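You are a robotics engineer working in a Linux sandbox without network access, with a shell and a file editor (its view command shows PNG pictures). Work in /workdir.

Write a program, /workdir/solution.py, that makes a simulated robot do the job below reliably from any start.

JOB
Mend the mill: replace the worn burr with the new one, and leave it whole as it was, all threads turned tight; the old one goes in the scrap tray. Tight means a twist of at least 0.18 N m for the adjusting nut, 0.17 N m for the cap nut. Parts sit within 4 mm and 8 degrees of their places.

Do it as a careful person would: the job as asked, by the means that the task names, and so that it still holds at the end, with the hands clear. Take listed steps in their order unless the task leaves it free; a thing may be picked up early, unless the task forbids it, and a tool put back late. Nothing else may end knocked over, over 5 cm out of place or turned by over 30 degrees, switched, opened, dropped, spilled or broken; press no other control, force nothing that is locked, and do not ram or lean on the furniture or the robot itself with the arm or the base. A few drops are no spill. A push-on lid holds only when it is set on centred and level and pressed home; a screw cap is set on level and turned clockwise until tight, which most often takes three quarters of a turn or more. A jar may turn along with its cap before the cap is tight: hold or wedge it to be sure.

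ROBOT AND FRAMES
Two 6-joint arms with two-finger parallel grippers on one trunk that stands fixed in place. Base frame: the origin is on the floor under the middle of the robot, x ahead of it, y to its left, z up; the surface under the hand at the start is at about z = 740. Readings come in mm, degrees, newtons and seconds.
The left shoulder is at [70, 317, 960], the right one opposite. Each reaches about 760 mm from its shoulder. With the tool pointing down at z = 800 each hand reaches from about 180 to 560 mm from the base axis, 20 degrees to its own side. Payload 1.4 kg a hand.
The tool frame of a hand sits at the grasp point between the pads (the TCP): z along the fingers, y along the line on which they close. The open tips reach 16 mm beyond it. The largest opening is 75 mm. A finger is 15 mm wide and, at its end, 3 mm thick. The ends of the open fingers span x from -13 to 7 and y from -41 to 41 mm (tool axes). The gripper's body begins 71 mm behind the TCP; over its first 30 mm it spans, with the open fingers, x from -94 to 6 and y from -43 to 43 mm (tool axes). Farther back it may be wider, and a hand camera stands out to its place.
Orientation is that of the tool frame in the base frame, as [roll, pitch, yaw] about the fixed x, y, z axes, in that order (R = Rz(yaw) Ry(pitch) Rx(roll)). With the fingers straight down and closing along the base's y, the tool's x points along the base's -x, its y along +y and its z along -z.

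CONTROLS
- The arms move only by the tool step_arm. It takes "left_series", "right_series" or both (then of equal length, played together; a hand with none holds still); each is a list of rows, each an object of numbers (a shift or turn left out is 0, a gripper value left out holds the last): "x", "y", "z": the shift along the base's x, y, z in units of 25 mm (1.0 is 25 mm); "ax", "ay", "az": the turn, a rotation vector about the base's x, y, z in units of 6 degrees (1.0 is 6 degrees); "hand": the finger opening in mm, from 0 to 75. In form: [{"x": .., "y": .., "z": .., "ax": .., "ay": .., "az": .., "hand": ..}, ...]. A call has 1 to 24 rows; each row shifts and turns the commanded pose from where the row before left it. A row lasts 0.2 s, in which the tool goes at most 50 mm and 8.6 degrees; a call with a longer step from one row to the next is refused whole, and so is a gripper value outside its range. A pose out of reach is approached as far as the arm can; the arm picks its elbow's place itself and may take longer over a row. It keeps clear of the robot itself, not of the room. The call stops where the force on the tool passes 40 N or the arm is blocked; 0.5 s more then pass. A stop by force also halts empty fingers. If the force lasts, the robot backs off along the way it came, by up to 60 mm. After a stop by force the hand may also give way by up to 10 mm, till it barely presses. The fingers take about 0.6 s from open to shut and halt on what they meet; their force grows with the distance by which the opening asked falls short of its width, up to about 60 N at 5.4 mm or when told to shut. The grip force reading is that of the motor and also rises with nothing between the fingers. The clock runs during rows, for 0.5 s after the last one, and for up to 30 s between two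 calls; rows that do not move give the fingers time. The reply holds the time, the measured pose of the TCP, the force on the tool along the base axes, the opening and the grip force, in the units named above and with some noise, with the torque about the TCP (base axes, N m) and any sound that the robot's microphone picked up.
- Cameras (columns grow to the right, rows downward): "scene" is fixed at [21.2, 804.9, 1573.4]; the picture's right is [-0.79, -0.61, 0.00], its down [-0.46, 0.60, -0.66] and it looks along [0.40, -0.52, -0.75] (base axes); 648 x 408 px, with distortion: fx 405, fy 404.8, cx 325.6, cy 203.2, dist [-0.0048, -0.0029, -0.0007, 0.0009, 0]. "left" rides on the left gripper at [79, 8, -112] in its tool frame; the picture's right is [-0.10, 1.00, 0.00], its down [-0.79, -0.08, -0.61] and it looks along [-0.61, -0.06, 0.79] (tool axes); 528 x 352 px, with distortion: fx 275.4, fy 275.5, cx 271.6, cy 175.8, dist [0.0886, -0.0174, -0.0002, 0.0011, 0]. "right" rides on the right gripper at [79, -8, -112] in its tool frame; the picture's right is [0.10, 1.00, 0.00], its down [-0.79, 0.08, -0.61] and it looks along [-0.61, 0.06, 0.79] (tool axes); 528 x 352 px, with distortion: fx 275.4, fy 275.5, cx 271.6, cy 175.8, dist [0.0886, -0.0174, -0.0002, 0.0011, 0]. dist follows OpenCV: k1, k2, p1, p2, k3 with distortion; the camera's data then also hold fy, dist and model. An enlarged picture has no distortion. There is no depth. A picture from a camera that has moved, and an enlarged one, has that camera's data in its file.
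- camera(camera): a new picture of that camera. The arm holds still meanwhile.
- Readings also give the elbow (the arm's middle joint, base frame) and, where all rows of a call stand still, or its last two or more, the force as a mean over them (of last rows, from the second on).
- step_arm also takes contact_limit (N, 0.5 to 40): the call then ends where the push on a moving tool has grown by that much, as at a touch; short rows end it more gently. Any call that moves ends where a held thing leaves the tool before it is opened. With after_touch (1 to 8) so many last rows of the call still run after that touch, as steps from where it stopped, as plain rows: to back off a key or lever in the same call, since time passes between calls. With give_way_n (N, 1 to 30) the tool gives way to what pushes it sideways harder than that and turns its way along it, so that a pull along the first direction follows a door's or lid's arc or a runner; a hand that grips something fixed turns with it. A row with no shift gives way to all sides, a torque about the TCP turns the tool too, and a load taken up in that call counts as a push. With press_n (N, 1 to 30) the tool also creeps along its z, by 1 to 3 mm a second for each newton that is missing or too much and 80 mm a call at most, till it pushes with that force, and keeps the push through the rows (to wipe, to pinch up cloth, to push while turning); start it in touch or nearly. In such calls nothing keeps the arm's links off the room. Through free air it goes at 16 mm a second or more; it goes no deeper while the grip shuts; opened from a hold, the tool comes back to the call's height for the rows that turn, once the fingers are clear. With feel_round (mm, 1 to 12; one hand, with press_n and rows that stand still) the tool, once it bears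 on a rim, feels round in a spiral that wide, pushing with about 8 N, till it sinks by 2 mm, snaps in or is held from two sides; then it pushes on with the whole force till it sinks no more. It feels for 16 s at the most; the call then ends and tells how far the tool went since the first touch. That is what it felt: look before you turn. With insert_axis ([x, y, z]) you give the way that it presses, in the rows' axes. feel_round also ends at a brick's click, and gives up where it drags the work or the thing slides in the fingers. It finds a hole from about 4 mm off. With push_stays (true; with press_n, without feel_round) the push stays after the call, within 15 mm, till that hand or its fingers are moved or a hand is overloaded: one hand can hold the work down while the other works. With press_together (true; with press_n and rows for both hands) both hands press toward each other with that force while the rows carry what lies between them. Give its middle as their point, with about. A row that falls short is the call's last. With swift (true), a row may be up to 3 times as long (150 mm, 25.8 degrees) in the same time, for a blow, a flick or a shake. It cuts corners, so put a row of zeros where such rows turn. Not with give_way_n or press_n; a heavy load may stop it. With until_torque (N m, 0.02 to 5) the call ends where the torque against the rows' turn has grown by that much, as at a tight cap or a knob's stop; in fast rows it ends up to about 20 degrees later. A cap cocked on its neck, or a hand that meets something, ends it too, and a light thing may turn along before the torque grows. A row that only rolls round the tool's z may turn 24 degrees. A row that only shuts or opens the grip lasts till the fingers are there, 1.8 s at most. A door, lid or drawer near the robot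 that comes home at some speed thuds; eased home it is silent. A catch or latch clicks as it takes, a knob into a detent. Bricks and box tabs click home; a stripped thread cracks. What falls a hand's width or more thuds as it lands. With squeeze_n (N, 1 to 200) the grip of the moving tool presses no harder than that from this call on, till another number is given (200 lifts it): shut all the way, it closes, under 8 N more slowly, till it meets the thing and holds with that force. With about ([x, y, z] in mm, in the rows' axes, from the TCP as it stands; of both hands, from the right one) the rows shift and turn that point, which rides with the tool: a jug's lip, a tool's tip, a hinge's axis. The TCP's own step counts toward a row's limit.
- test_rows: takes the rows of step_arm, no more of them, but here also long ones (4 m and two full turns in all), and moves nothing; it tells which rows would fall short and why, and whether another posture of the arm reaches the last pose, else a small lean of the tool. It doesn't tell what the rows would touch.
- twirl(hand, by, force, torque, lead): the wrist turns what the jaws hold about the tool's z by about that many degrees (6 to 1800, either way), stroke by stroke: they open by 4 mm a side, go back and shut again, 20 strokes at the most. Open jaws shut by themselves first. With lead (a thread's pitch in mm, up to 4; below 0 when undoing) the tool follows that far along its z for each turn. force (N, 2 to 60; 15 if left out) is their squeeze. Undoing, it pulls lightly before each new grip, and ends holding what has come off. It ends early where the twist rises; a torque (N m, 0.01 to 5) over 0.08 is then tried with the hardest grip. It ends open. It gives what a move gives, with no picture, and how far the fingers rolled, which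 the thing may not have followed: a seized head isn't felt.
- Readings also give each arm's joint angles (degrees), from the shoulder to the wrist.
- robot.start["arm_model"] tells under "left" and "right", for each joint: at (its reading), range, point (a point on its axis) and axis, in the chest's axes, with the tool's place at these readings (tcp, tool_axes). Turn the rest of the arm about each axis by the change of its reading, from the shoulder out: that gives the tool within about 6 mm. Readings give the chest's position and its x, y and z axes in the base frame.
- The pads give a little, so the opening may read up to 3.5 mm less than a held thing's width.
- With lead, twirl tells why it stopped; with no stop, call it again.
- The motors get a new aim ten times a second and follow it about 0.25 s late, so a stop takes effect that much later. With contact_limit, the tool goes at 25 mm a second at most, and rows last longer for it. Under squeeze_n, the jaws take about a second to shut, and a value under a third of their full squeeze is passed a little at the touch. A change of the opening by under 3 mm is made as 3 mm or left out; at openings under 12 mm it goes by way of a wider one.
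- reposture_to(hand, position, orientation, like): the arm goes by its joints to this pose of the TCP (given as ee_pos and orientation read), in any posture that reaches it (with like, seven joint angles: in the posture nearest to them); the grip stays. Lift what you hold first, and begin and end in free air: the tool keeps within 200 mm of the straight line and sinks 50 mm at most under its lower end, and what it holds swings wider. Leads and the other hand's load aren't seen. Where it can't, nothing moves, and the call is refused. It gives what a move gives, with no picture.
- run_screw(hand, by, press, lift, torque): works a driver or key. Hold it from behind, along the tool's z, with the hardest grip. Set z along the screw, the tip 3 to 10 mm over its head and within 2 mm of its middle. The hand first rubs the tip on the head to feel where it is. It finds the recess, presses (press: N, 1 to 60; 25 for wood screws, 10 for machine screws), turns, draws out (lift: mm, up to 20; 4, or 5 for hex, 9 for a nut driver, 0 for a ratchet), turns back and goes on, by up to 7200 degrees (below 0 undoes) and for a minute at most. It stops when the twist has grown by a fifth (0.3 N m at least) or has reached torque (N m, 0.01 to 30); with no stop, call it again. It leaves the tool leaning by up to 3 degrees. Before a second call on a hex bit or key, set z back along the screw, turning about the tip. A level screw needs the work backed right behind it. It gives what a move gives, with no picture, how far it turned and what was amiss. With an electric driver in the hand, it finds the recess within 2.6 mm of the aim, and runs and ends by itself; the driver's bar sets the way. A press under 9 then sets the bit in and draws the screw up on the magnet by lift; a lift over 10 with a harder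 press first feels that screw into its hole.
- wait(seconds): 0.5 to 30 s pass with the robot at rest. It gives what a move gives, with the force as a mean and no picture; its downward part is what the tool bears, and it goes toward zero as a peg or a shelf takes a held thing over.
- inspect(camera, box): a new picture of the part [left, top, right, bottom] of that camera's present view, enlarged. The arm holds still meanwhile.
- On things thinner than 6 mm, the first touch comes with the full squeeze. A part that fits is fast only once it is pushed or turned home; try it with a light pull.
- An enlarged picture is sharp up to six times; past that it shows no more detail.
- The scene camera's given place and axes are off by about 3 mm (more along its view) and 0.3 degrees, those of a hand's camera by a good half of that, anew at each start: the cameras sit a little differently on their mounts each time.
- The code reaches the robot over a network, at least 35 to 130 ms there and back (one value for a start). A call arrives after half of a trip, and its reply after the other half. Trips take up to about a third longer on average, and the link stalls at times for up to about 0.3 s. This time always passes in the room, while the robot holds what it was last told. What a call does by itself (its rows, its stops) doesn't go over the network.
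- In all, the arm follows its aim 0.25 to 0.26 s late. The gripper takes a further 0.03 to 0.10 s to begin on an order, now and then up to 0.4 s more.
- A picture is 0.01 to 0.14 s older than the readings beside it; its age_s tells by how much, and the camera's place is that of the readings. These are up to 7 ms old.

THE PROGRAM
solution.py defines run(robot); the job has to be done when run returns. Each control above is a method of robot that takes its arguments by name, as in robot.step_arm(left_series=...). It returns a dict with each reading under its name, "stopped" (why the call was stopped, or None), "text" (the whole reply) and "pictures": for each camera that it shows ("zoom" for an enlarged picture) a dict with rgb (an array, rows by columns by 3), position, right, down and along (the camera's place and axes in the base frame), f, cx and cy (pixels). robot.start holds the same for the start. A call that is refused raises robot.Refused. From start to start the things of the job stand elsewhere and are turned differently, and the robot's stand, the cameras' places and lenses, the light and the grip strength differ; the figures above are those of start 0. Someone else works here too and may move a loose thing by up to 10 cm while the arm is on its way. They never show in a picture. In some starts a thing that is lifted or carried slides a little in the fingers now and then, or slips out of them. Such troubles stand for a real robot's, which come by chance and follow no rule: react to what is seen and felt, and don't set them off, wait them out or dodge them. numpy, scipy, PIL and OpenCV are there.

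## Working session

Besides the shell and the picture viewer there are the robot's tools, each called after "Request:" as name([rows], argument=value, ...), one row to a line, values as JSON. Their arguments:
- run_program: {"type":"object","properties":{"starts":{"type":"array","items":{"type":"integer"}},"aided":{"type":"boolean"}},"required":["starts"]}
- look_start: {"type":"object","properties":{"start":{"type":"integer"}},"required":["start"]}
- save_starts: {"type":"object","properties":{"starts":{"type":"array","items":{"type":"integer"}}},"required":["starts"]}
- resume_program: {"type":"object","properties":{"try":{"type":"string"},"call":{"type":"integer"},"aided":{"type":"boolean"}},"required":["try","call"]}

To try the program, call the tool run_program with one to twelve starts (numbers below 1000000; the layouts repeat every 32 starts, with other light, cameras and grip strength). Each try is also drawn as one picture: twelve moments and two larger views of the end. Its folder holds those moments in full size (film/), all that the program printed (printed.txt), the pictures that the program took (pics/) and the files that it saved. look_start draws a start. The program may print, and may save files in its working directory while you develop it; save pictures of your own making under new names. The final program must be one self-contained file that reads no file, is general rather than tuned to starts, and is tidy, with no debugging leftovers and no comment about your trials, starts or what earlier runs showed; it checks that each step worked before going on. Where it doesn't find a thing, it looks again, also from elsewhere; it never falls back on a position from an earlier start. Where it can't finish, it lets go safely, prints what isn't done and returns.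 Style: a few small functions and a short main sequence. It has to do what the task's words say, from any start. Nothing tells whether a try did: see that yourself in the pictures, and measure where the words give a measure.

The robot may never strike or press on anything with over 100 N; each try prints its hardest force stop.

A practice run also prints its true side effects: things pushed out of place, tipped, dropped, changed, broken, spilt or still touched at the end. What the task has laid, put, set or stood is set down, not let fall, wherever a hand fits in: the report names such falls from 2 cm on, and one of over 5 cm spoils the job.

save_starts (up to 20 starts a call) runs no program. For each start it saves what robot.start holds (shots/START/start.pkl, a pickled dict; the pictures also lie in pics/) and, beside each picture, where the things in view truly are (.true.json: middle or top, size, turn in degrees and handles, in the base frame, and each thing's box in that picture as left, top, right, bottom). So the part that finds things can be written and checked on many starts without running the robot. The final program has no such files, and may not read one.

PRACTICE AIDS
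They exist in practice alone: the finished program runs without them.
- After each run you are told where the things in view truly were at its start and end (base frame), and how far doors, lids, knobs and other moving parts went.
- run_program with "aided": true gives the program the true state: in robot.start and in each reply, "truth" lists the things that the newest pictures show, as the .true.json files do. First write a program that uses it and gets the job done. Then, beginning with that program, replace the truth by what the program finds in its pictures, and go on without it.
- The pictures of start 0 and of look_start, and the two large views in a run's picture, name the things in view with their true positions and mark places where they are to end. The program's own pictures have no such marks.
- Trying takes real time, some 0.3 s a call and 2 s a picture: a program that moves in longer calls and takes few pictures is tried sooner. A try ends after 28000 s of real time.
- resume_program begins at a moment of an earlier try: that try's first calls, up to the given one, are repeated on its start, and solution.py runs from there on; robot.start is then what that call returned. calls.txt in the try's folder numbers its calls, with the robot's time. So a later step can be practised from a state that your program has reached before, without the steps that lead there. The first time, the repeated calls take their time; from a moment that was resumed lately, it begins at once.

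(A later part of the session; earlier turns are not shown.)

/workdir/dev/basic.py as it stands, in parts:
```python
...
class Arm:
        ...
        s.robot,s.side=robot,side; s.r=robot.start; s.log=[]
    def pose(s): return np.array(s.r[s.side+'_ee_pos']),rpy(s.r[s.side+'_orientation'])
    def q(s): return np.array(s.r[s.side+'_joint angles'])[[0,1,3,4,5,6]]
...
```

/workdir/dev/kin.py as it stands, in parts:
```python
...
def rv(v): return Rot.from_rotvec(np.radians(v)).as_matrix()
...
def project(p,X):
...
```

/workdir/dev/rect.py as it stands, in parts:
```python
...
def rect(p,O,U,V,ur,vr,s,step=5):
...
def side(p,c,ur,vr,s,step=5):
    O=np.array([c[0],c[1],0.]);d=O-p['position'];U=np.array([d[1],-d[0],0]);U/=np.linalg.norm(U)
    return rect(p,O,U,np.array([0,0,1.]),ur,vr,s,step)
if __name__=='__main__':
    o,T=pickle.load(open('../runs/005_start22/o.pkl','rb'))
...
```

```bash
cd /workdir/dev; cat > /tmp/ov.py <<'E'
import sys;sys.path.insert(0,'/workdir/dev')
from kin import *
import pickle
def circ(c,r,z):
    a=np.linspace(0,2*np.pi,60);return np.c_[c[0]+r*np.cos(a),c[1]+r*np.sin(a),0*a+z]
def sq(c,yaw,h,z):
    P=np.array([[h,h],[-h,h],[-h,-h],[h,-h],[h,h]]);P=np.vstack([np.linspace(P[i],P[i+1],10) for i in range(4)])
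    return np.c_[P,0*P[:,0]]@rv([0,0,yaw]).T+[c[0],c[1],z]
ims=[]
for s,idx in((14,(0,6,8,10)),(7,(0,8,14,19)),(21,(2,8,17,22))):
    log,T,st=pickle.load(open(f'/workdir/runs/006_start{s}/log.pkl','rb'))
    c=T['coffee mill']['centre'];yaw=T['coffee mill']['yaw']
    for i in idx:
        p=log[i]['pic'];im=p['rgb'][:,:,::-1].copy()
        for X in (circ(c,49,851),circ(c,22,869),circ(c,12,906),sq(c,yaw,60,817),sq(c,yaw,68,752)):
            cv2.polylines(im,[np.int32(project(p,X)*16)],False,(255,255,0),1,cv2.LINE_AA,4)
        ims.append(im)
cv2.imwrite('/tmp/l.png',np.vstack([np.hstack(ims[i:i+4]) for i in range(0,12,4)]))
E
python3 /tmp/ov.py
```

```text
(no output)
```

View /tmp/l.png

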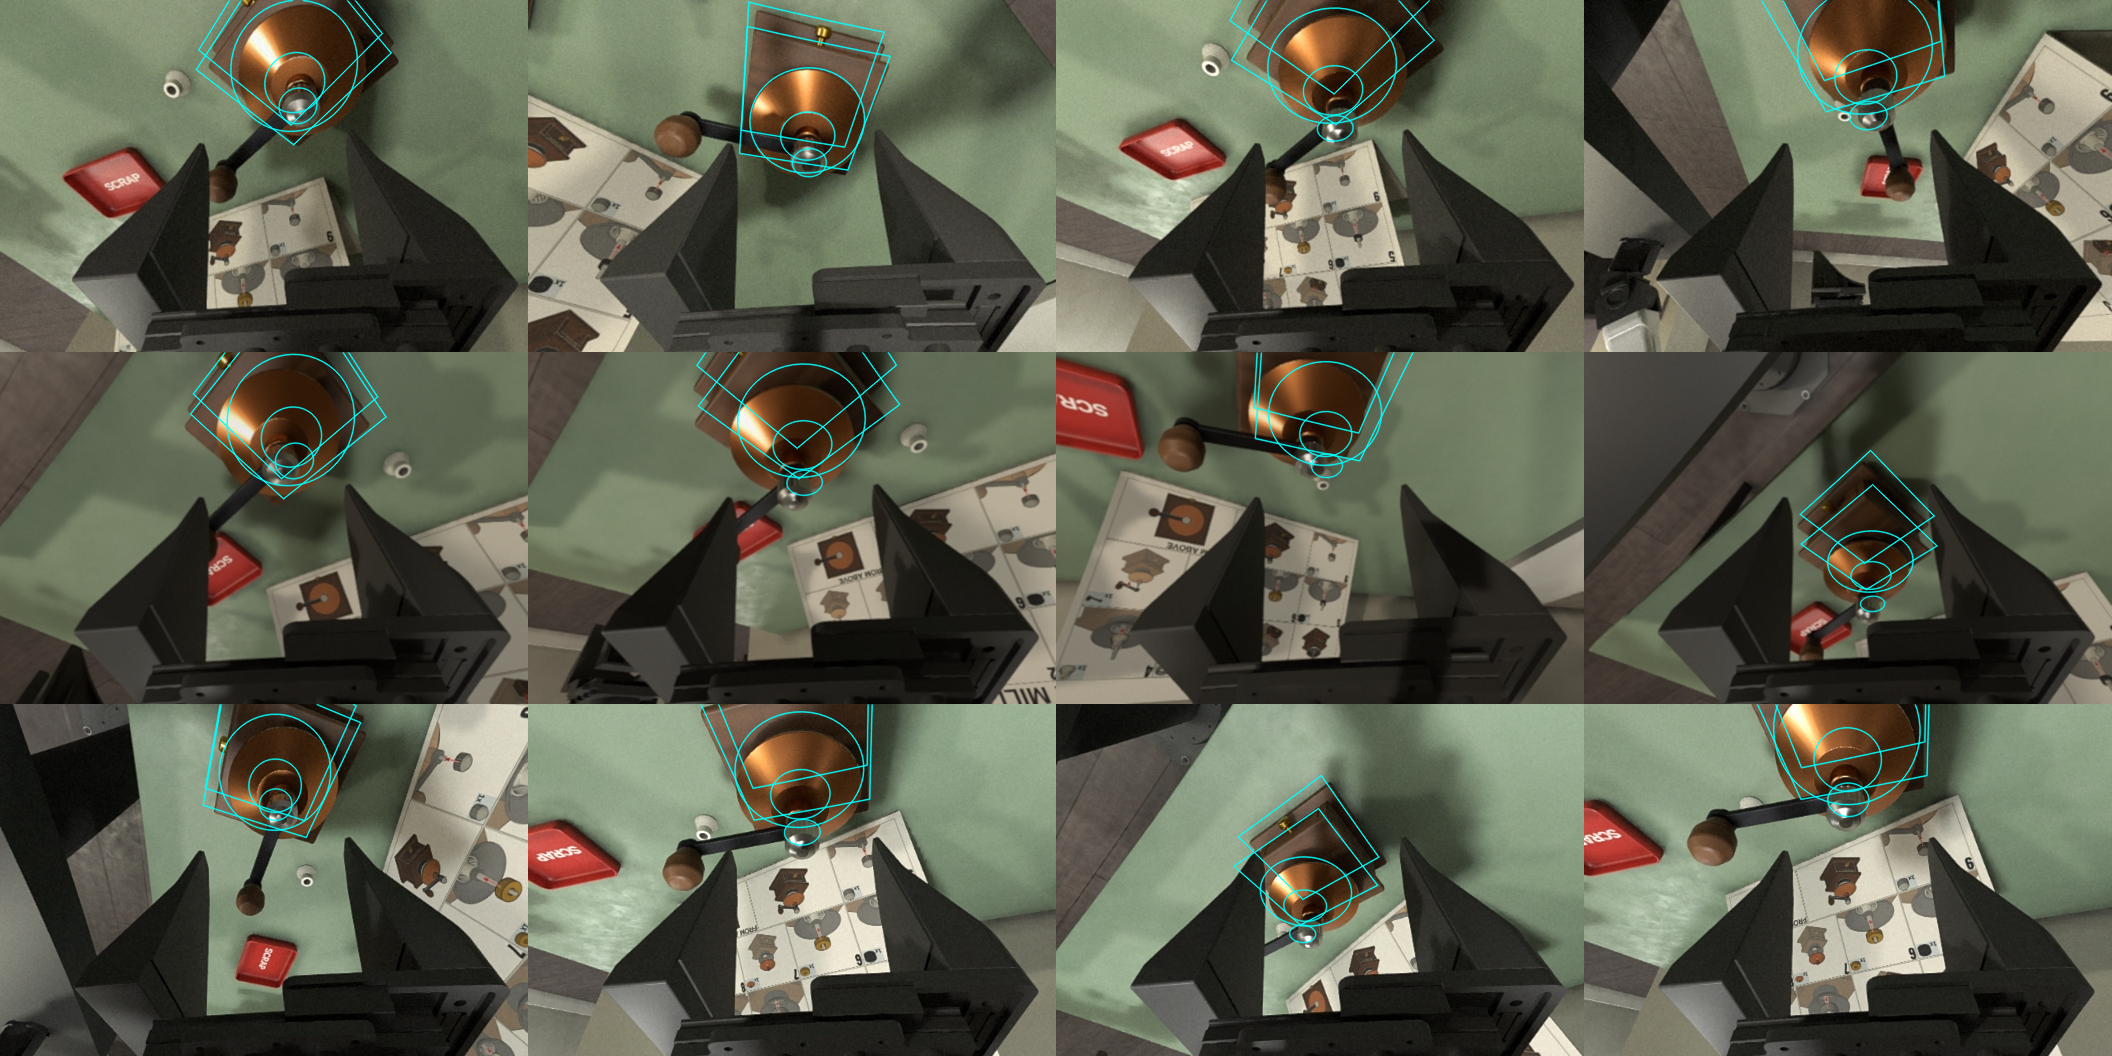

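```bash
cd /workdir/dev; cat > vis.py <<'E'
import numpy as np, cv2
from scipy.spatial.transform import Rotation
UP=np.array([0,0,1.])
def turn(v): return cv2.Rodrigues(np.radians(np.array(v,float)))[0]
def turn_of(R): return np.degrees(Rotation.from_matrix(R).as_rotvec())
def frame(p=(0,0,0),R=np.eye(3)):
    T=np.eye(4);T[:3,:3]=R;T[:3,3]=p;return T
inv=np.linalg.inv
def apply(T,X): return np.asarray(X,float)@T[:3,:3].T+T[:3,3]
def unit(v): return v/np.maximum(np.linalg.norm(v,axis=-1,keepdims=True),1e-9)

class Lathe:
    """A turned body: outline is (radius, z) from the bottom up, bore likewise."""
    def __init__(s,outline,rings,bore=((0,0),),sides=None):
        s.outline,s.bore,s.rings=np.array(outline,float),np.array(bore,float),rings
        s.sides=sides
    def holds(s,X):
        r,z=np.hypot(X[...,0],X[...,1]),X[...,2]
        out=np.interp(z,s.outline[:,1],s.outline[:,0]);inn=np.interp(z,s.bore[:,1],s.bore[:,0])
        return (z>s.outline[0,1]+.15)&(z<s.outline[-1,1]-.15)&(r<out-.15)&((r>inn+.15)|(inn==0))
    def edges(s,eye,gap):
        P,D=[],[]
        for r,z in s.rings:
            a=np.linspace(0,2*np.pi,max(16,int(2*np.pi*r/gap)),endpoint=False)
            P.append(np.c_[r*np.cos(a),r*np.sin(a),z+0*a]);D.append(np.c_[-np.sin(a),np.cos(a),0*a])
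        for (r0,z0),(r1,z1) in zip(s.outline,s.outline[1:]):
            if z1-z0<3: continue
            c=(r0+(r1-r0)/(z1-z0)*(eye[2]-z0))/np.hypot(*eye[:2])
            if abs(c)>.9: continue
            for a in np.arctan2(eye[1],eye[0])+np.array([1,-1])*np.arccos(c):
                A,B=(np.array([r*np.cos(a),r*np.sin(a),z]) for r,z in((r0,z0),(r1,z1)))
                n=max(2,int((z1-z0)/gap));P.append(A+((np.arange(n)+.5)/n)[:,None]*(B-A));D.append(np.tile(unit(B-A),(n,1)))
        return P,D
class Block:
    """A box with rounded edges."""
    def __init__(s,low,high,round=0.,seen=True):
        s.low,s.high,s.round,s.seen=np.array(low,float),np.array(high,float),round,seen
    def holds(s,X):
        d=np.maximum(np.abs(X-(s.low+s.high)/2)-(s.high-s.low)/2+s.round+.15,0)
        return np.linalg.norm(d,axis=-1)<=s.round
    def edges(s,eye,gap):
        P,D=[],[];mid,half=(s.low+s.high)/2,(s.high-s.low)/2-s.round;E=np.eye(3)
        for k in range(3):
            i,j=(k+1)%3,(k+2)%3
            if half[k]<8 or not s.seen: continue
            for a,b in((1,1),(1,-1),(-1,1),(-1,-1)):
                c=mid+a*half[i]*E[i]+b*half[j]*E[j]
                n=unit(np.cross(E[k],eye-c));n=n*np.sign(n[i]*a+n[j]*b)
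                if min(n[i]*a,n[j]*b)<0: continue
                t=np.arange(-half[k]+gap,half[k]-gap/2,gap)
                P.append(c+s.round*n+t[:,None]*E[k]);D.append(np.tile(E[k],(len(t),1)))
        return P,D
class Hand:
    def __init__(s,width): s.half=width/2
    def holds(s,X):
        x,y,z=X[...,0],np.abs(X[...,1])-s.half,X[...,2]
        finger=(z<17.5)&(x<8)&(x>-3.5-.72*(16-z))&(y>-1.5)&(y<4.5+.27*(16-z))
        return finger|((z<-58)&(x<10))

class View:
    def __init__(s,p):
        s.p=p;s.pose=frame(p['position'],Rotation.from_matrix(np.array([p['right'],p['down'],p['along']]).T).as_matrix())
        g=cv2.GaussianBlur(np.log(p['rgb'].astype(np.float32)+25),(0,0),.8)
        s.tone=g@np.array([[.33,2,-.5],[.33,-2,-.5],[.33,0,1]],np.float32)
        s.size=np.array(p['rgb'].shape[1::-1])
    def pixels(s,X):
        p=s.p;z=np.maximum(X[...,2],1);x,y=X[...,0]/z,X[...,1]/z
        k1,k2,p1,p2,_=p.get('dist',np.zeros(5));r=np.minimum(x*x+y*y,2);g=1+r*(k1+r*k2)
        x,y=x*g+2*p1*x*y+p2*(r+2*x*x),y*g+p1*(r+2*y*y)+2*p2*x*y
        return np.stack([p['f']*x+p['cx'],p.get('fy',p['f'])*y+p['cy']],-1)
    def sample(s,u):
        u=u.astype(np.float32);return cv2.remap(s.tone,u[...,0],u[...,1],cv2.INTER_LINEAR,borderMode=cv2.BORDER_REPLICATE)
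    def outline(s,shapes,T,screens=(),px=4):
        eye=inv(T)[:3,3];gap=px*np.linalg.norm(eye-[0,0,0])/s.p['f']
        E=[sh.edges(eye,gap) for sh in shapes]
        P=np.vstack([a for e in E for a in e[0]]);D=np.vstack([a for e in E for a in e[1]])
        I=np.concatenate([np.full(len(a),100*i+j) for i,e in enumerate(E) for j,a in enumerate(e[0])])
        u=s.pixels(apply(T,P));keep=((u>3)&(u<s.size-4)).all(1);P,D,I=P[keep],D[keep],I[keep]
        ray=P[:,None]+unit(eye-P)[:,None]*np.geomspace(.6,150,44)[:,None]
        hid=np.zeros(ray.shape[:2],bool)
        for sh in shapes: hid|=sh.holds(ray)
        for sh,S in screens: hid|=sh.holds(apply(inv(S)@T,ray))
        keep=~hid.any(1);s.ids=I[keep]
        return P[keep],D[keep]
    def normals(s,T,P,D):
        u=s.pixels(apply(T,P));t=unit(s.pixels(apply(T,P+.1*D))-u)
        return u,t[:,::-1]*[1,-1]
    def contrast(s,u,n,reach,step=.5):
        d=np.arange(-reach,reach+.01,step)
        at=u[:,None]+n[:,None]*d[:,None];t=n[:,None,::-1]*[1,-1];m=n[:,None]*.8
        g=sum(s.sample(at+m+k*t)-s.sample(at-m+k*t) for k in(-1.5,0,1.5))/3
        return d,np.linalg.norm(g,axis=-1)
    def shift(s,u,n,reach):
        d,g=s.contrast(u,n,0,1)
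        gx,gy=cv2.Sobel(s.tone,-1,1,0,ksize=5)/80,cv2.Sobel(s.tone,-1,0,1,ksize=5)/80
        a=np.arange(-reach,reach+1,max(1,reach//15));S=np.stack(np.meshgrid(a,a),-1).reshape(-1,2)
        at=(u[None]+S[:,None]).astype(np.float32)
        G=[cv2.remap(g,at[...,0],at[...,1],cv2.INTER_NEAREST) for g in(gx,gy)]
        along=np.linalg.norm(G[0]*n[:,:1]+G[1]*n[:,1:],axis=-1);across=np.linalg.norm(G[0]*n[:,1:]-G[1]*n[:,:1],axis=-1)
        e=np.maximum(along-across,0)
        return S[np.argmax((e/(e+.08)).mean(1))]
    def fit(s,shapes,T,screens=(),sigma=(8,8,8,3,3,3),pivot=(0,0,0),reach=0,steps=(8,6,4,3,2,2,1.5,1.5)):
        T0=T;pivot=np.array(pivot,float);x=np.zeros(6);W=np.diag(1/np.array(sigma,float)**2)
        pose=lambda x:T0@frame(pivot+x[:3],turn(x[3:]))@frame(-pivot)
        for k,span in enumerate(((reach,) if reach else ())+tuple(steps)):
            T=pose(x);P,D=s.outline(shapes,T,screens)
            if len(P)<12: return T0,0.
            u,n=s.normals(T,P,D)
            J=np.stack([s.pixels(apply(pose(x+.01*e),P))-u for e in np.eye(6)],-1)*100
            J=np.einsum('ni,nij->nj',n,J)
            if reach and k==0:
                e=n@s.shift(u,n,reach);w=np.full(len(e),.3)
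            else:
                d,g=s.contrast(u,n,span+1)
                peak=(g[:,1:-1]>=g[:,:-2])&(g[:,1:-1]>g[:,2:])
                i=np.argmax(peak*g[:,1:-1]*np.exp(-.5*(d[1:-1]/span*1.5)**2),1)+1;m=np.arange(len(i))
                a,b,c=g[m,i-1],g[m,i],g[m,i+1]
                e=d[i]+.25*np.clip((a-c)/np.minimum(a-2*b+c,-1e-6),-2,2)
                w=peak.any(1)*b**2/(b**2+.1**2)
            dx=np.zeros(6);scale=max(.5,span/3)
            for it in range(5):
                v=w/(1+((e-J@dx)/(scale if it else 3*scale))**2)/scale**2/2
                dx=np.linalg.solve(J.T@(v[:,None]*J)+W,J.T@(v*e)-W@x)
            x=x+dx
        r=e-J@dx;s.last=dict(u=u,n=n,r=r,w=w,P=P,ids=s.ids,J=J,cov=inv(J.T@(v[:,None]*J)+W))
        return pose(x),np.mean((w>.25)&(np.abs(r)<1))
    def draw(s,k=2):
        im=cv2.resize(s.p['rgb'][:,:,::-1],None,fx=k,fy=k,interpolation=cv2.INTER_CUBIC);im=(255*(im/255.)**.75).astype(np.uint8)
        L=getattr(s,'last',None)
        if L:
          for u,r,w in zip(L['u'],L['r'],L['w']):
            cv2.circle(im,tuple(np.int32(((u+.5)*k-.5)*16)),16,(255,255,0) if w>.25 and abs(r)<1 else (255,0,255),-1,cv2.LINE_AA,4)
        return im
E
cat > /tmp/t1.py <<'E'
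import sys;sys.path.insert(0,'/workdir/dev')
from vis import *
import pickle,time
from scipy.optimize import least_squares
def tool(r,h='left'): return frame(r[h+'_ee_pos'],Rotation.from_euler('xyz',r[h+'_orientation'],degrees=True).as_matrix())
names='bh bz br wh th t0 t1 tr rz fr fz'.split()
def model(d):
    bh,bz,br,wh,th,t0,t1,tr,rz,fr,fz=d
    return [Block([-bh,-bh,0],[bh,bh,bz],br),Block([-wh,-wh,0],[wh,wh,t0+2],1),Block([-th,-th,t0],[th,th,t1],tr),
     Lathe([(30,77),(30,92),(49,108),(49,rz),(fr,fz),(11,fz+1),(11,141),(10,141),(10,153),(12,153),(12,166),(9.5,170),(4,172.5)],[(49,rz),(fr,fz),(12,166)])]
d=np.array([68,12,2,56,60,68,77,2,111,22,129.])
if __name__=='__main__':
  V=[]
  for s in (14,7,21):
    log,T,st=pickle.load(open(f'/workdir/runs/006_start{s}/log.pkl','rb'))
    c=T['coffee mill']['centre'];M=frame([c[0],c[1],740],turn([0,0,T['coffee mill']['yaw']]))
    for l in log[:23]:
        v=View(l['pic']);v.scr=[(Hand(75),inv(v.pose)@tool(l['r']))]
        v.T,q=v.fit(model(d),inv(v.pose)@M,v.scr,pivot=(0,0,150),reach=30);V.append(v)
  for it in range(4):
    H=np.zeros((len(d),len(d)));b=np.zeros(len(d));Q=[]
    for v in V:
        v.T,q=v.fit(model(d),v.T,v.scr,pivot=(0,0,150),steps=(4,3,2,1.5));Q.append(q);L=v.last
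        eye=inv(v.T)[:3,3]
        # sensitivity of each edge point to the dimensions, by nearest point
        from scipy.spatial import cKDTree
        G=[]
        for e in np.eye(len(d)):
            P2=np.vstack([a for sh in model(d+.2*e) for a in sh.edges(eye,.25)[0]])
            j=cKDTree(P2).query(L['P'])[1];G.append(np.sum((v.pixels(apply(v.T,P2[j]))-v.pixels(apply(v.T,L['P'])))*L['n'],1)/.2)
        G=np.array(G).T;w=L['w']/(1+(L['r']/.6)**2);J=L['J'];A=inv(J.T@(w[:,None]*J)+1e-3*np.eye(6))
        G=G-J@A@J.T@(w[:,None]*G);H+=G.T@(w[:,None]*G);b+=G.T@(w*L['r'])
    H+=np.eye(len(d))*3;H[0,0]+=1e6
    d=d+1.3*np.linalg.solve(H,b);print(dict(zip(names,d.round(2).tolist())),np.mean(Q),np.min(Q))
  ims=[V[i].draw()[:440,200:900] for i in (0,6,8,23,31,42,48,54,63)]
  cv2.imwrite('/tmp/l.png',np.vstack([np.hstack(ims[i:i+3]) for i in range(0,9,3)]))
E
time python3 /tmp/t1.py
```

```text
{'bh': 68.0, 'bz': 12.25, 'br': 2.35, 'wh': 55.56, 'th': 60.04, 't0': 67.77, 't1': 75.7, 'tr': 3.29, 'rz': 111.2, 'fr': 21.82, 'fz': 129.0} 0.7842515599858148 0.6650485436893204
{'bh': 68.0, 'bz': 12.66, 'br': 2.63, 'wh': 55.14, 'th': 60.1, 't0': 67.91, 't1': 75.46, 'tr': 3.96, 'rz': 111.29, 'fr': 21.77, 'fz': 129.12} 0.8350351228499004 0.6666666666666666
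{'bh': 68.0, 'bz': 12.96, 'br': 2.88, 'wh': 54.74, 'th': 60.11, 't0': 68.13, 't1': 75.7, 'tr': 4.36, 'rz': 111.34, 'fr': 21.75, 'fz': 129.19} 0.8424927659266913 0.6826923076923077
{'bh': 68.0, 'bz': 13.22, 'br': 3.15, 'wh': 54.47, 'th': 60.13, 't0': 68.47, 't1': 76.0, 'tr': 4.79, 'rz': 111.35, 'fr': 21.75, 'fz': 129.22} 0.8490513140650385 0.6794258373205742
real	0m26.617s
user	0m28.842s
sys	0m0.907s
```

View /tmp/l.png

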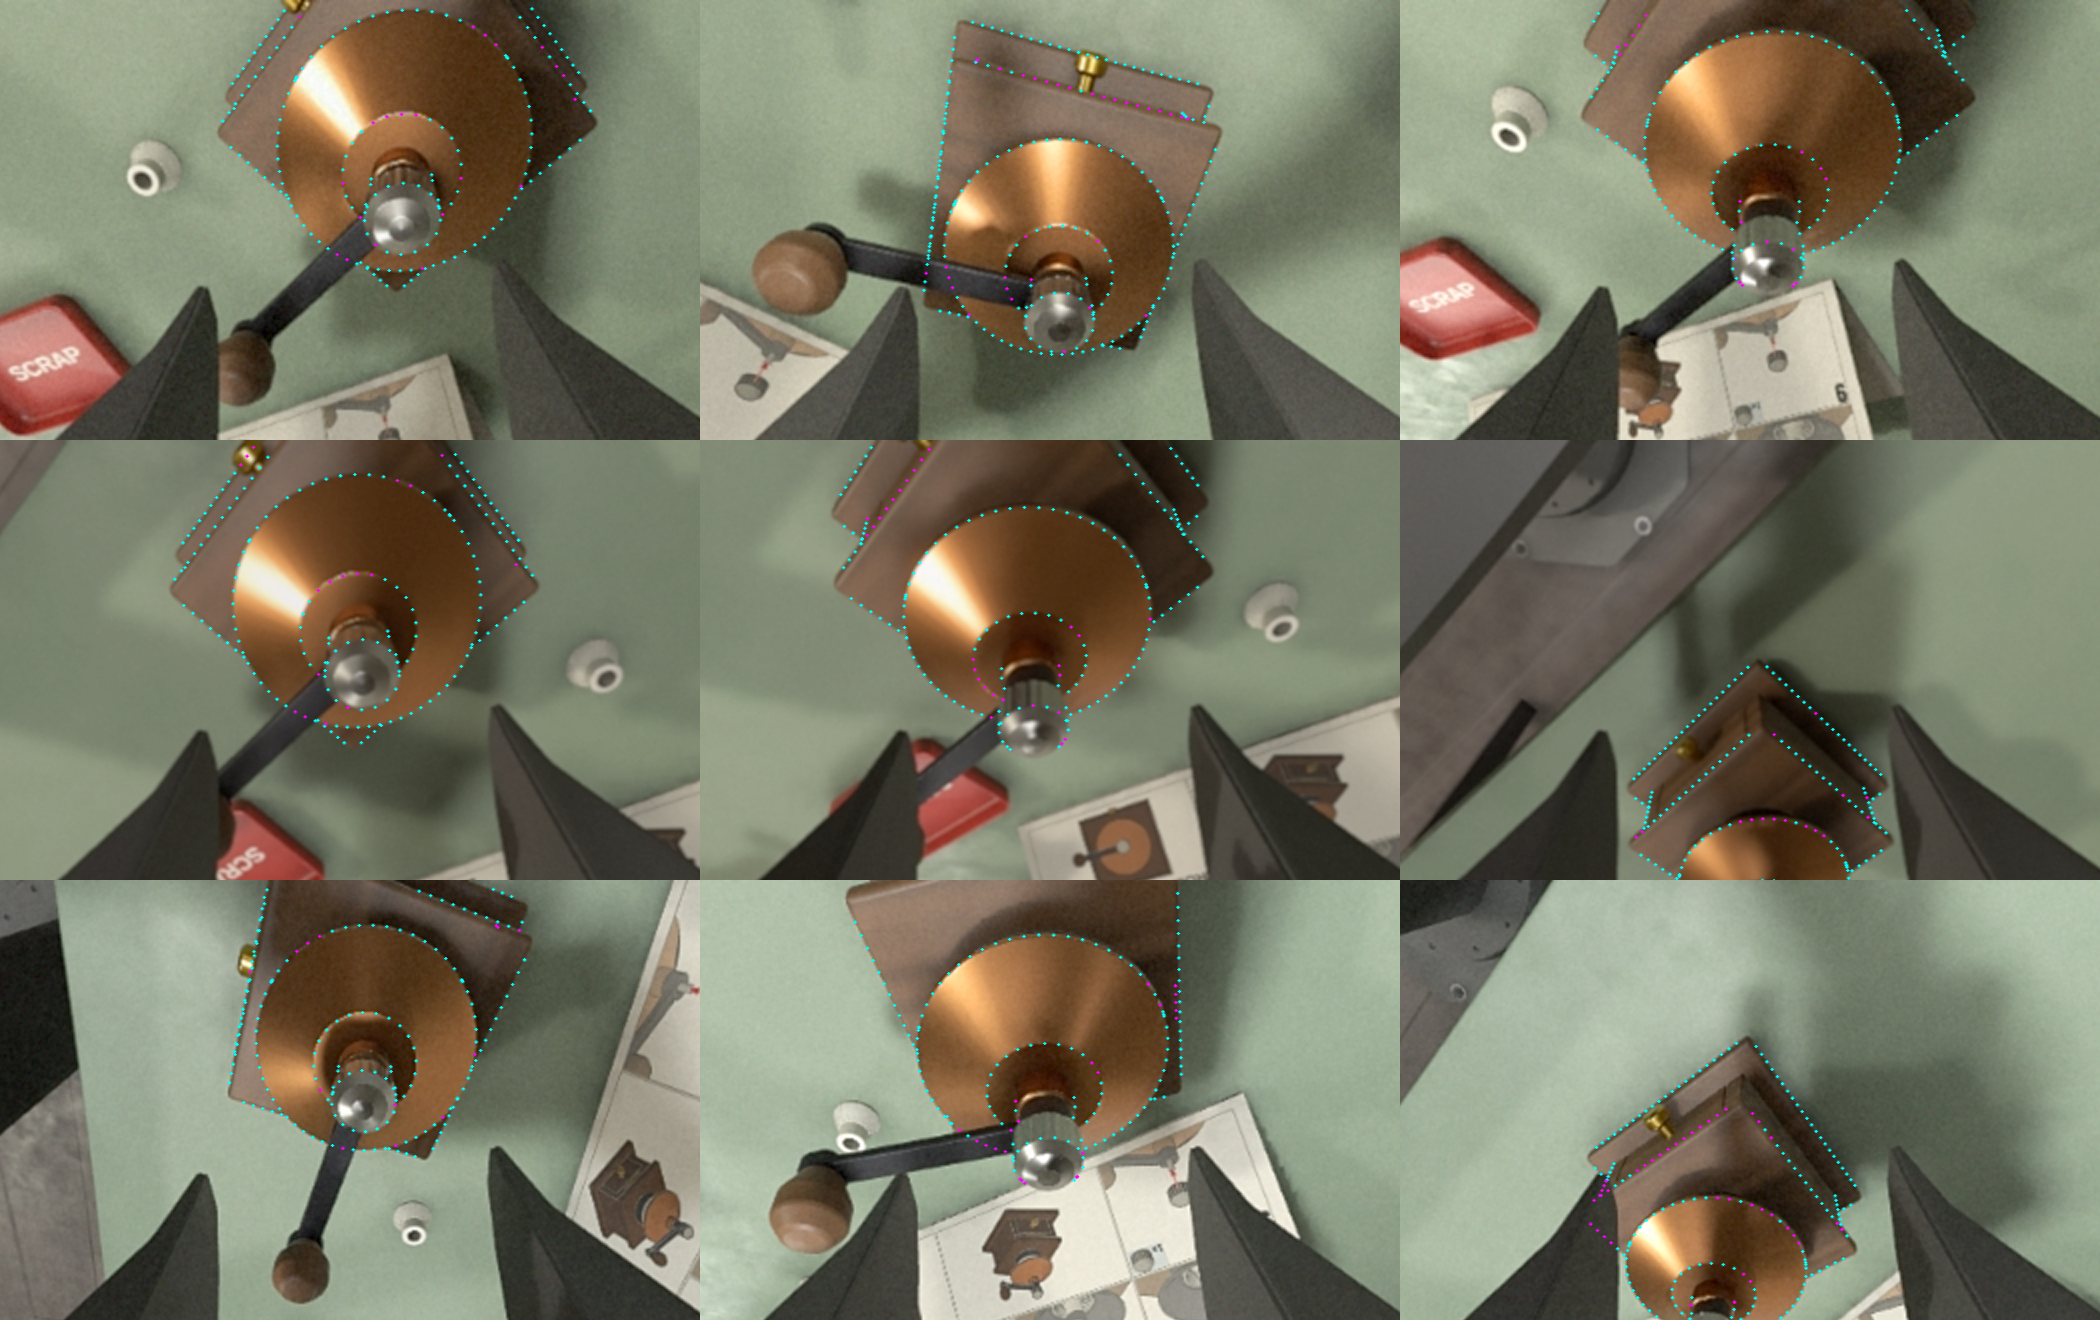

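```bash
cd /workdir/dev; cat > /tmp/t2.py <<'E'
import sys;sys.path.insert(0,'/workdir/dev');sys.path.insert(0,'/tmp')
from vis import *
from t1 import model,tool
import rect,pickle
d=np.array([68,12,3,54,60,68,77,3,111.3,21.8,129.2])
ims=[]
for s in (22,3):
    o,T=pickle.load(open(f'/workdir/runs/005_start{s}/o.pkl','rb'))
    c=T['coffee mill']['centre'];M=frame([c[0],c[1],740],turn([0,0,T['coffee mill']['yaw']]))
    v=View(o['mill2']);X,q=v.fit(model(d),inv(v.pose)@M,sigma=(4,4,4,.2,.2,1),reach=15)
    M=v.pose@X;print(q,M[:3,3])
    ims.append(v.draw(1.5))
    if s==22:
        r=rect.rect(o['mill2'],apply(M,[-60,0,0]),-M[:3,1],M[:3,2],(-80,80),(-10,90),6,2)
        r2=rect.rect(o['mill2'],apply(M,[-68,0,0]),-M[:3,1],M[:3,2],(-80,80),(-10,90),6,2)
cv2.imwrite('/tmp/l.png',np.vstack([np.hstack(ims)[:,:1920],np.hstack([r,r2])]))
E
python3 /tmp/t2.py
```

```text
0.6660929432013769 [451.06885464  76.17936056 741.27170424]
0.6883629191321499 [464.49470455 103.69201979 742.70539453]
```

View /tmp/l.png

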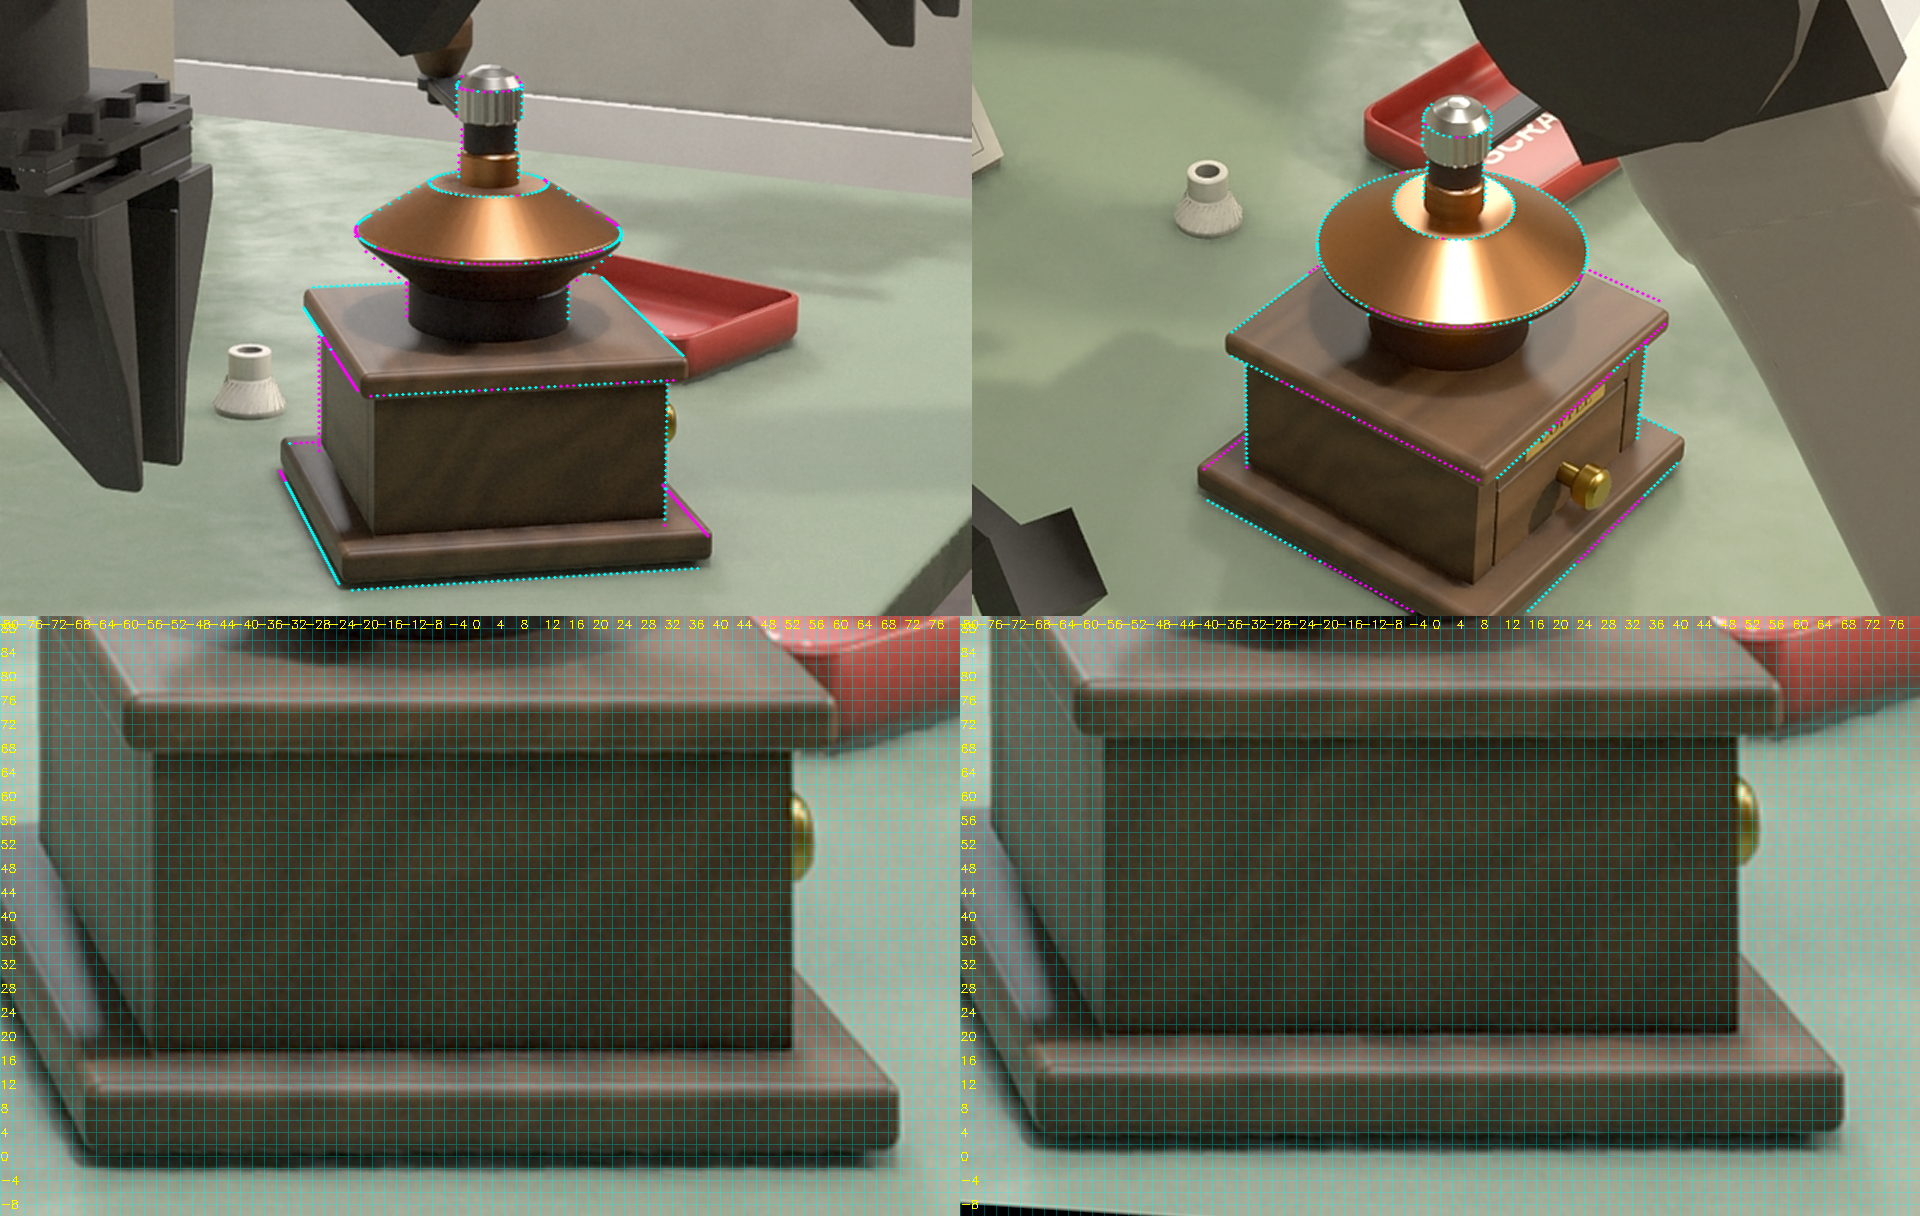

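```bash
cd /workdir/dev; python3 - <<'E'
s=open('vis.py').read()
s=s.replace("g=cv2.GaussianBlur(np.log(p['rgb'].astype(np.float32)+25),(0,0),.8)","g=cv2.GaussianBlur(p['rgb'].astype(np.float32),(0,0),.8)")
s=s.replace("        return d,np.linalg.norm(g,axis=-1)","        return d,np.linalg.norm(g,axis=-1)/(s.sample(at)[...,0].mean(1,keepdims=True)+25)")
s=s.replace("""        d,g=s.contrast(u,n,0,1)
        gx,gy=cv2.Sobel(s.tone,-1,1,0,ksize=5)/80,cv2.Sobel(s.tone,-1,0,1,ksize=5)/80
""","""        light=80*(cv2.blur(s.tone[...,0],(7,7))[...,None]+25)
        gx,gy=cv2.Sobel(s.tone,-1,1,0,ksize=5)/light,cv2.Sobel(s.tone,-1,0,1,ksize=5)/light
""")
open('vis.py','w').write(s)
E
cat > bundle.py <<'E'
from vis import *
from scipy.spatial import cKDTree
import pickle
def tool(r,h='left'): return frame(r[h+'_ee_pos'],Rotation.from_euler('xyz',r[h+'_orientation'],degrees=True).as_matrix())
def bundle(V,model,d,fixed=(),its=5,**kw):
  names=list(d);x=np.array(list(d.values()),float);mk=lambda x:model(**dict(zip(names,x)))
  for it in range(its):
    H=np.zeros((len(x),len(x)));b=np.zeros(len(x));Q=[];RR=[]
    for v in V:
        v.T,q=v.fit(mk(x),v.T,v.scr,steps=(4,3,2,1.5),**{**kw,**getattr(v,'kw',{})});Q.append(q);L=v.last
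        eye=inv(v.T)[:3,3];G=[]
        for e in np.eye(len(x)):
            E=[sh.edges(eye,.3) for sh in mk(x+.2*e)]
            P2=np.vstack([a for e_ in E for a in e_[0]])
            j=cKDTree(P2).query(L['P'])[1];G.append(np.sum((v.pixels(apply(v.T,P2[j]))-v.pixels(apply(v.T,L['P'])))*L['n'],1)/.2)
        G=np.clip(np.array(G).T,-30,30);w=L['w']/(1+(L['r']/.7)**2);J=L['J']
        sg=np.array({**kw,**getattr(v,'kw',{})}.get('sigma',(8,8,8,3,3,3)))
        A=inv(J.T@(w[:,None]*J)+np.diag(.3/sg**2))
        G=G-J@A@J.T@(w[:,None]*G);H+=G.T@(w[:,None]*G);b+=G.T@(w*L['r']);RR.append(np.median(np.abs(L['r'])))
    H+=np.diag([1e7 if n in fixed else 3 for n in names])
    x=x+1.3*np.linalg.solve(H,b);print(dict(zip(names,x.round(2).tolist())),'q %.3f %.3f r %.3f'%(np.mean(Q),np.min(Q),np.mean(RR)))
  return dict(zip(names,x))
E
cat > /tmp/t1.py <<'E'
import sys;sys.path.insert(0,'/workdir/dev')
from bundle import *
def model(bh,b0,bz,br,wh,th,t0,t1,tr,rz,fr,fz,rr):
    return [Block([-bh,-bh,b0],[bh,bh,bz],br),Block([-wh,-wh,5],[wh,wh,t0+2],1),Block([-th,-th,t0],[th,th,t1],tr),
     Lathe([(30,78),(30,92),(45,106),(rr,108),(rr,rz),(fr,fz),(11,fz+1),(11,141),(10,141),(10,153),(12,153),(12,166),(9.5,170),(4,172.5)],[(rr,rz),(fr,fz),(12,166)])]
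d=dict(bh=68,b0=2,bz=15,br=3,wh=53,th=59.5,t0=68,t1=77,tr=2,rz=111.2,fr=22,fz=129,rr=49)
V=[]
for s in (14,7,21):
    log,T,st=pickle.load(open(f'/workdir/runs/006_start{s}/log.pkl','rb'))
    c=T['coffee mill']['centre'];M=frame([c[0],c[1],740],turn([0,0,T['coffee mill']['yaw']]))
    for l in log:
        v=View(l['pic']);v.scr=[(Hand(75),inv(v.pose)@tool(l['r']))];v.s=s;v.l=l;v.M=M
        v.T,q=v.fit(model(**d),inv(v.pose)@M,v.scr,pivot=(0,0,150),reach=30);V.append(v)
Z=[]
for s in (22,3):
    o,T=pickle.load(open(f'/workdir/runs/005_start{s}/o.pkl','rb'))
    c=T['coffee mill']['centre'];M=frame([c[0],c[1],740],turn([0,0,T['coffee mill']['yaw']]))
    v=View(o['mill2']);v.scr=[];v.kw=dict(sigma=(4,4,4,.3,.3,1));v.T,q=v.fit(model(**d),inv(v.pose)@M,reach=15,**v.kw);Z+=[v]*5
d=bundle(V[::2]+Z,model,d,fixed=['rr'],pivot=(0,0,150))
out=[]
for v in V:
    v.T,q=v.fit(model(**d),v.T,v.scr,pivot=(0,0,150),steps=(4,3,2,1.5,1.5))
    read=tool(v.l['r']);true=v.M@inv(v.T)@inv(v.pose)@read
    out.append((v.s,read,true,v.l['r'],np.sqrt(np.diag(v.last['cov']))))
pickle.dump(out,open('/tmp/poses.pkl','wb'))
np.set_printoptions(precision=1,suppress=True,linewidth=200)
for s,read,true,r,sd in out[:29]+out[29+22:58]:
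    print(s,np.array(r['left_joint angles'])[[0,1,3,4,5,6]],'dp',true[:3,3]-read[:3,3],'dR',turn_of(true[:3,:3]@read[:3,:3].T),'sd',sd*10)
E
time python3 /tmp/t1.py
```

```text
{'bh': 68.14, 'b0': 1.61, 'bz': 13.26, 'br': 1.47, 'wh': 53.37, 'th': 59.82, 't0': 67.3, 't1': 75.8, 'tr': 2.94, 'rz': 111.09, 'fr': 21.78, 'fz': 129.08, 'rr': 49.0} q 0.814 0.651 r 0.313
{'bh': 68.1, 'b0': 1.24, 'bz': 12.13, 'br': 0.42, 'wh': 53.53, 'th': 59.87, 't0': 67.03, 't1': 75.33, 'tr': 2.64, 'rz': 110.98, 'fr': 21.73, 'fz': 128.96, 'rr': 49.0} q 0.851 0.727 r 0.256
{'bh': 68.0, 'b0': 1.19, 'bz': 11.6, 'br': -0.31, 'wh': 53.59, 'th': 59.87, 't0': 66.96, 't1': 75.06, 'tr': 2.36, 'rz': 110.93, 'fr': 21.73, 'fz': 128.9, 'rr': 49.0} q 0.854 0.730 r 0.254
{'bh': 68.02, 'b0': 1.23, 'bz': 11.22, 'br': -0.7, 'wh': 53.63, 'th': 59.89, 't0': 66.95, 't1': 74.9, 'tr': 2.19, 'rz': 110.92, 'fr': 21.74, 'fz': 128.87, 'rr': 49.0} q 0.826 0.672 r 0.277
{'bh': 68.03, 'b0': 1.28, 'bz': 10.96, 'br': -1.02, 'wh': 53.65, 'th': 59.89, 't0': 66.97, 't1': 74.76, 'tr': 2.03, 'rz': 110.9, 'fr': 21.74, 'fz': 128.85, 'rr': 49.0} q 0.826 0.668 r 0.278
14 [19.7 37.1 59.7 82.4 89.8  1.9] dp [ 0.5  1.8 -0.9] dR [-3.2  2.3  2.3] sd [1.2 1.3 2.8 0.9 0.9 1.5]
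14 [ 21.9  36.4  56.3  87.2  90.3 -25.6] dp [-1.9  2.2 -3. ] dR [-3.1  2.3  2.6] sd [1.7 1.2 3.4 1.1 1.7 2. ]
14 [ 23.1  31.9  62.3  86.5  90.3 -55.1] dp [-3.9  3.5 -4.9] dR [-3.1  2.6  2.5] sd [1.8 1.2 3.4 0.9 1.7 1.8]
14 [ 22.7  29.4  73.2  77.4  90.2 -25.9] dp [-2.3  0.7 -3. ] dR [-3.1  2.8  2. ] sd [1.8 1.3 2.9 0.8 1.  1.6]
14 [18.7 32.6 61.1 85.8 90.1  0.8] dp [-0.2 -0.5 -0.9] dR [-3.3  2.1  2. ] sd [1.7 1.6 3.6 1.  1.  1.6]
14 [15.9 35.8 56.2 87.7 89.8 28.2] dp [1.9 0.2 0.7] dR [-3.3  1.9  2.2] sd [1.2 1.6 3.4 1.2 0.8 1.5]
14 [16.4 28.5 74.9 77.4 89.8 58.7] dp [3.5 4.  1. ] dR [-3.3  2.3  2.3] sd [1.2 1.7 2.9 0.8 0.8 1.2]
14 [18.  28.8 73.6 77.4 89.8 31. ] dp [2.2 2.5 1.1] dR [-3.3  2.2  2.6] sd [1.2 1.8 3.1 0.8 0.8 1.2]
14 [18.3 12.5 96.2 53.6 90.1 -0.1] dp [-1.7  0.3 -1.8] dR [-3.3  2.5  0.9] sd [1.7 1.6 2.7 1.1 1.2 1.7]
14 [ 15.2  21.9  76.6  65.8  80.3 -31.5] dp [-2.6 -0.  -1.2] dR [-3.3  2.4  1.2] sd [4.2 1.2 5.4 1.5 1.9 3. ]
14 [ 15.   19.   87.2  65.7  74.2 -61.6] dp [-3.8  1.5 -1.4] dR [-3.4  2.4  1.7] sd [2.6 1.2 2.9 1.1 2.  2.5]
14 [ 11.9  15.1  86.2  64.7  79.  -35.2] dp [-2.6 -0.7 -0.8] dR [-3.5  2.1  1. ] sd [2.7 1.4 3.6 1.3 2.4 3. ]
14 [17.1 10.2 98.  53.5 90.5 -0.5] dp [-1.7  1.4 -1.4] dR [-3.4  2.4  1.2] sd [1.9 1.6 2.8 1.1 1.2 1.6]
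14 [18.1 16.8 83.1 64.3 99.  29.4] dp [-0.   1.6 -2.1] dR [-3.5  2.2  1. ] sd [1.7 2.8 4.6 1.7 1.3 2.8]
14 [ 24.2  18.3  80.9  73.4 106.3  65.1] dp [ 0.8  3.8 -2.1] dR [-3.5  2.5  1.6] sd [1.4 2.3 3.9 2.4 1.  2.5]
14 [ 22.7  18.   82.3  65.4 100.5  33.5] dp [ 0.2  1.7 -2.1] dR [-3.5  3.1  0.6] sd [1.4 2.6 4.  2.2 1.2 2.8]
14 [18.  12.8 93.6 73.2 90.   0.4] dp [-0.7 -1.2  1.3] dR [-3.2  2.3  2.2] sd [3.  2.7 4.3 1.2 1.2 1.7]
14 [  7.4  14.5  91.2  74.1  89.8 -34.4] dp [-0.9 -2.2  0.1] dR [-3.4  1.5  1.9] sd [4.1 1.7 4.  1.1 1.6 1.9]
14 [27.3 15.2 91.1 74.1 89.5 33.4] dp [1.3 2.4 2.3] dR [-3.2  3.2  2.3] sd [2.  3.9 4.7 1.5 1.2 2.3]
14 [ 17.9   1.6 106.1  72.1  89.7   0. ] dp [-1.7 -3.3  3.6] dR [-2.8  2.7  2.5] sd [3.9 3.7 4.6 1.4 1.6 2.2]
14 [27.7 31.7 67.5 80.7 90.3 36.4] dp [1.5 3.5 0.7] dR [-2.9  3.1  2.1] sd [2.  2.6 3.7 1.2 1.4 1.5]
14 [  8.4  31.8  67.2  80.8  90.2 -36.3] dp [-1.8 -1.3 -1.2] dR [-3.4  1.5  2.3] sd [2.9 1.7 3.5 1.1 1.3 1.5]
14 [17.6 18.2 89.3 54.9 89.4 -0.4] dp [-1.1  2.5 -1.9] dR [-3.5  2.4  1. ] sd [2.1 1.7 3.  1.4 1.7 2.2]
14 [17.6 18.4 89.2 54.8 89.4 -0.3] dp [-1.1  2.2 -2.3] dR [-3.5  2.4  0.9] sd [2.2 1.9 3.3 1.4 1.9 2.6]
14 [17.5 17.7 89.4 55.  89.6 -0.1] dp [-1.1  2.3 -1.9] dR [-3.5  2.4  1. ] sd [2.1 1.8 3.  1.4 1.7 2.2]
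14 [17.6 17.7 88.7 55.5 89.6 -0.1] dp [-1.1  2.2 -1.9] dR [-3.5  2.3  0.8] sd [2.2 1.9 3.4 1.4 1.9 2.6]
14 [17.7 17.6 89.1 55.2 89.6  0.1] dp [-1.5  1.1 -2.1] dR [-3.6  2.3  0.5] sd [2.2 1.9 3.5 1.4 1.9 2.7]
14 [17.9 18.2 88.7 55.3 89.8  0.2] dp [-1.7  0.9 -2.2] dR [-3.5  2.3  0.6] sd [2.2 1.9 3.4 1.4 1.9 2.7]
14 [17.9 18.3 89.4 54.9 89.9  0.2] dp [-1.6  0.7 -2.3] dR [-3.4  2.4  0.8] sd [1.9 1.7 2.9 1.3 1.6 2.1]
7 [34.5 16.6 91.2 54.8 89.6 -0.2] dp [ 0.4  8.2 -4.4] dR [ 3.   1.9 -0.9] sd [1.8 1.7 2.7 1.3 1.4 1.9]
7 [34.3 16.6 91.5 54.5 89.5 -0.5] dp [ 1.1  8.8 -4.6] dR [ 3.   2.  -0.8] sd [1.8 1.7 2.7 1.3 1.4 1.8]
7 [34.2 15.7 92.3 54.3 89.4 -0.6] dp [ 1.1  9.  -4.3] dR [ 3.   1.9 -0.8] sd [1.9 1.8 2.8 1.3 1.5 1.9]
7 [34.4 15.8 91.5 54.6 89.4 -0.5] dp [ 1.   9.  -3.9] dR [ 2.9  1.9 -0.7] sd [1.9 1.7 2.8 1.4 1.4 1.8]
7 [34.7 15.6 92.2 54.4 89.4 -0.2] dp [-0.1  7.2 -4.4] dR [ 2.9  1.9 -1. ] sd [1.8 1.7 2.7 1.3 1.4 1.8]
7 [34.7 16.4 91.7 54.4 89.5 -0.1] dp [ 0.1  7.5 -4.5] dR [ 2.9  1.9 -1.1] sd [1.7 1.7 2.7 1.2 1.4 1.8]
7 [34.8 16.2 92.8 53.8 89.6 -0.1] dp [-0.2  7.4 -4.7] dR [ 2.9  1.9 -1.2] sd [1.7 1.7 2.6 1.2 1.4 1.8]
real	0m33.479s
user	0m40.549s
sys	0m0.889s
```

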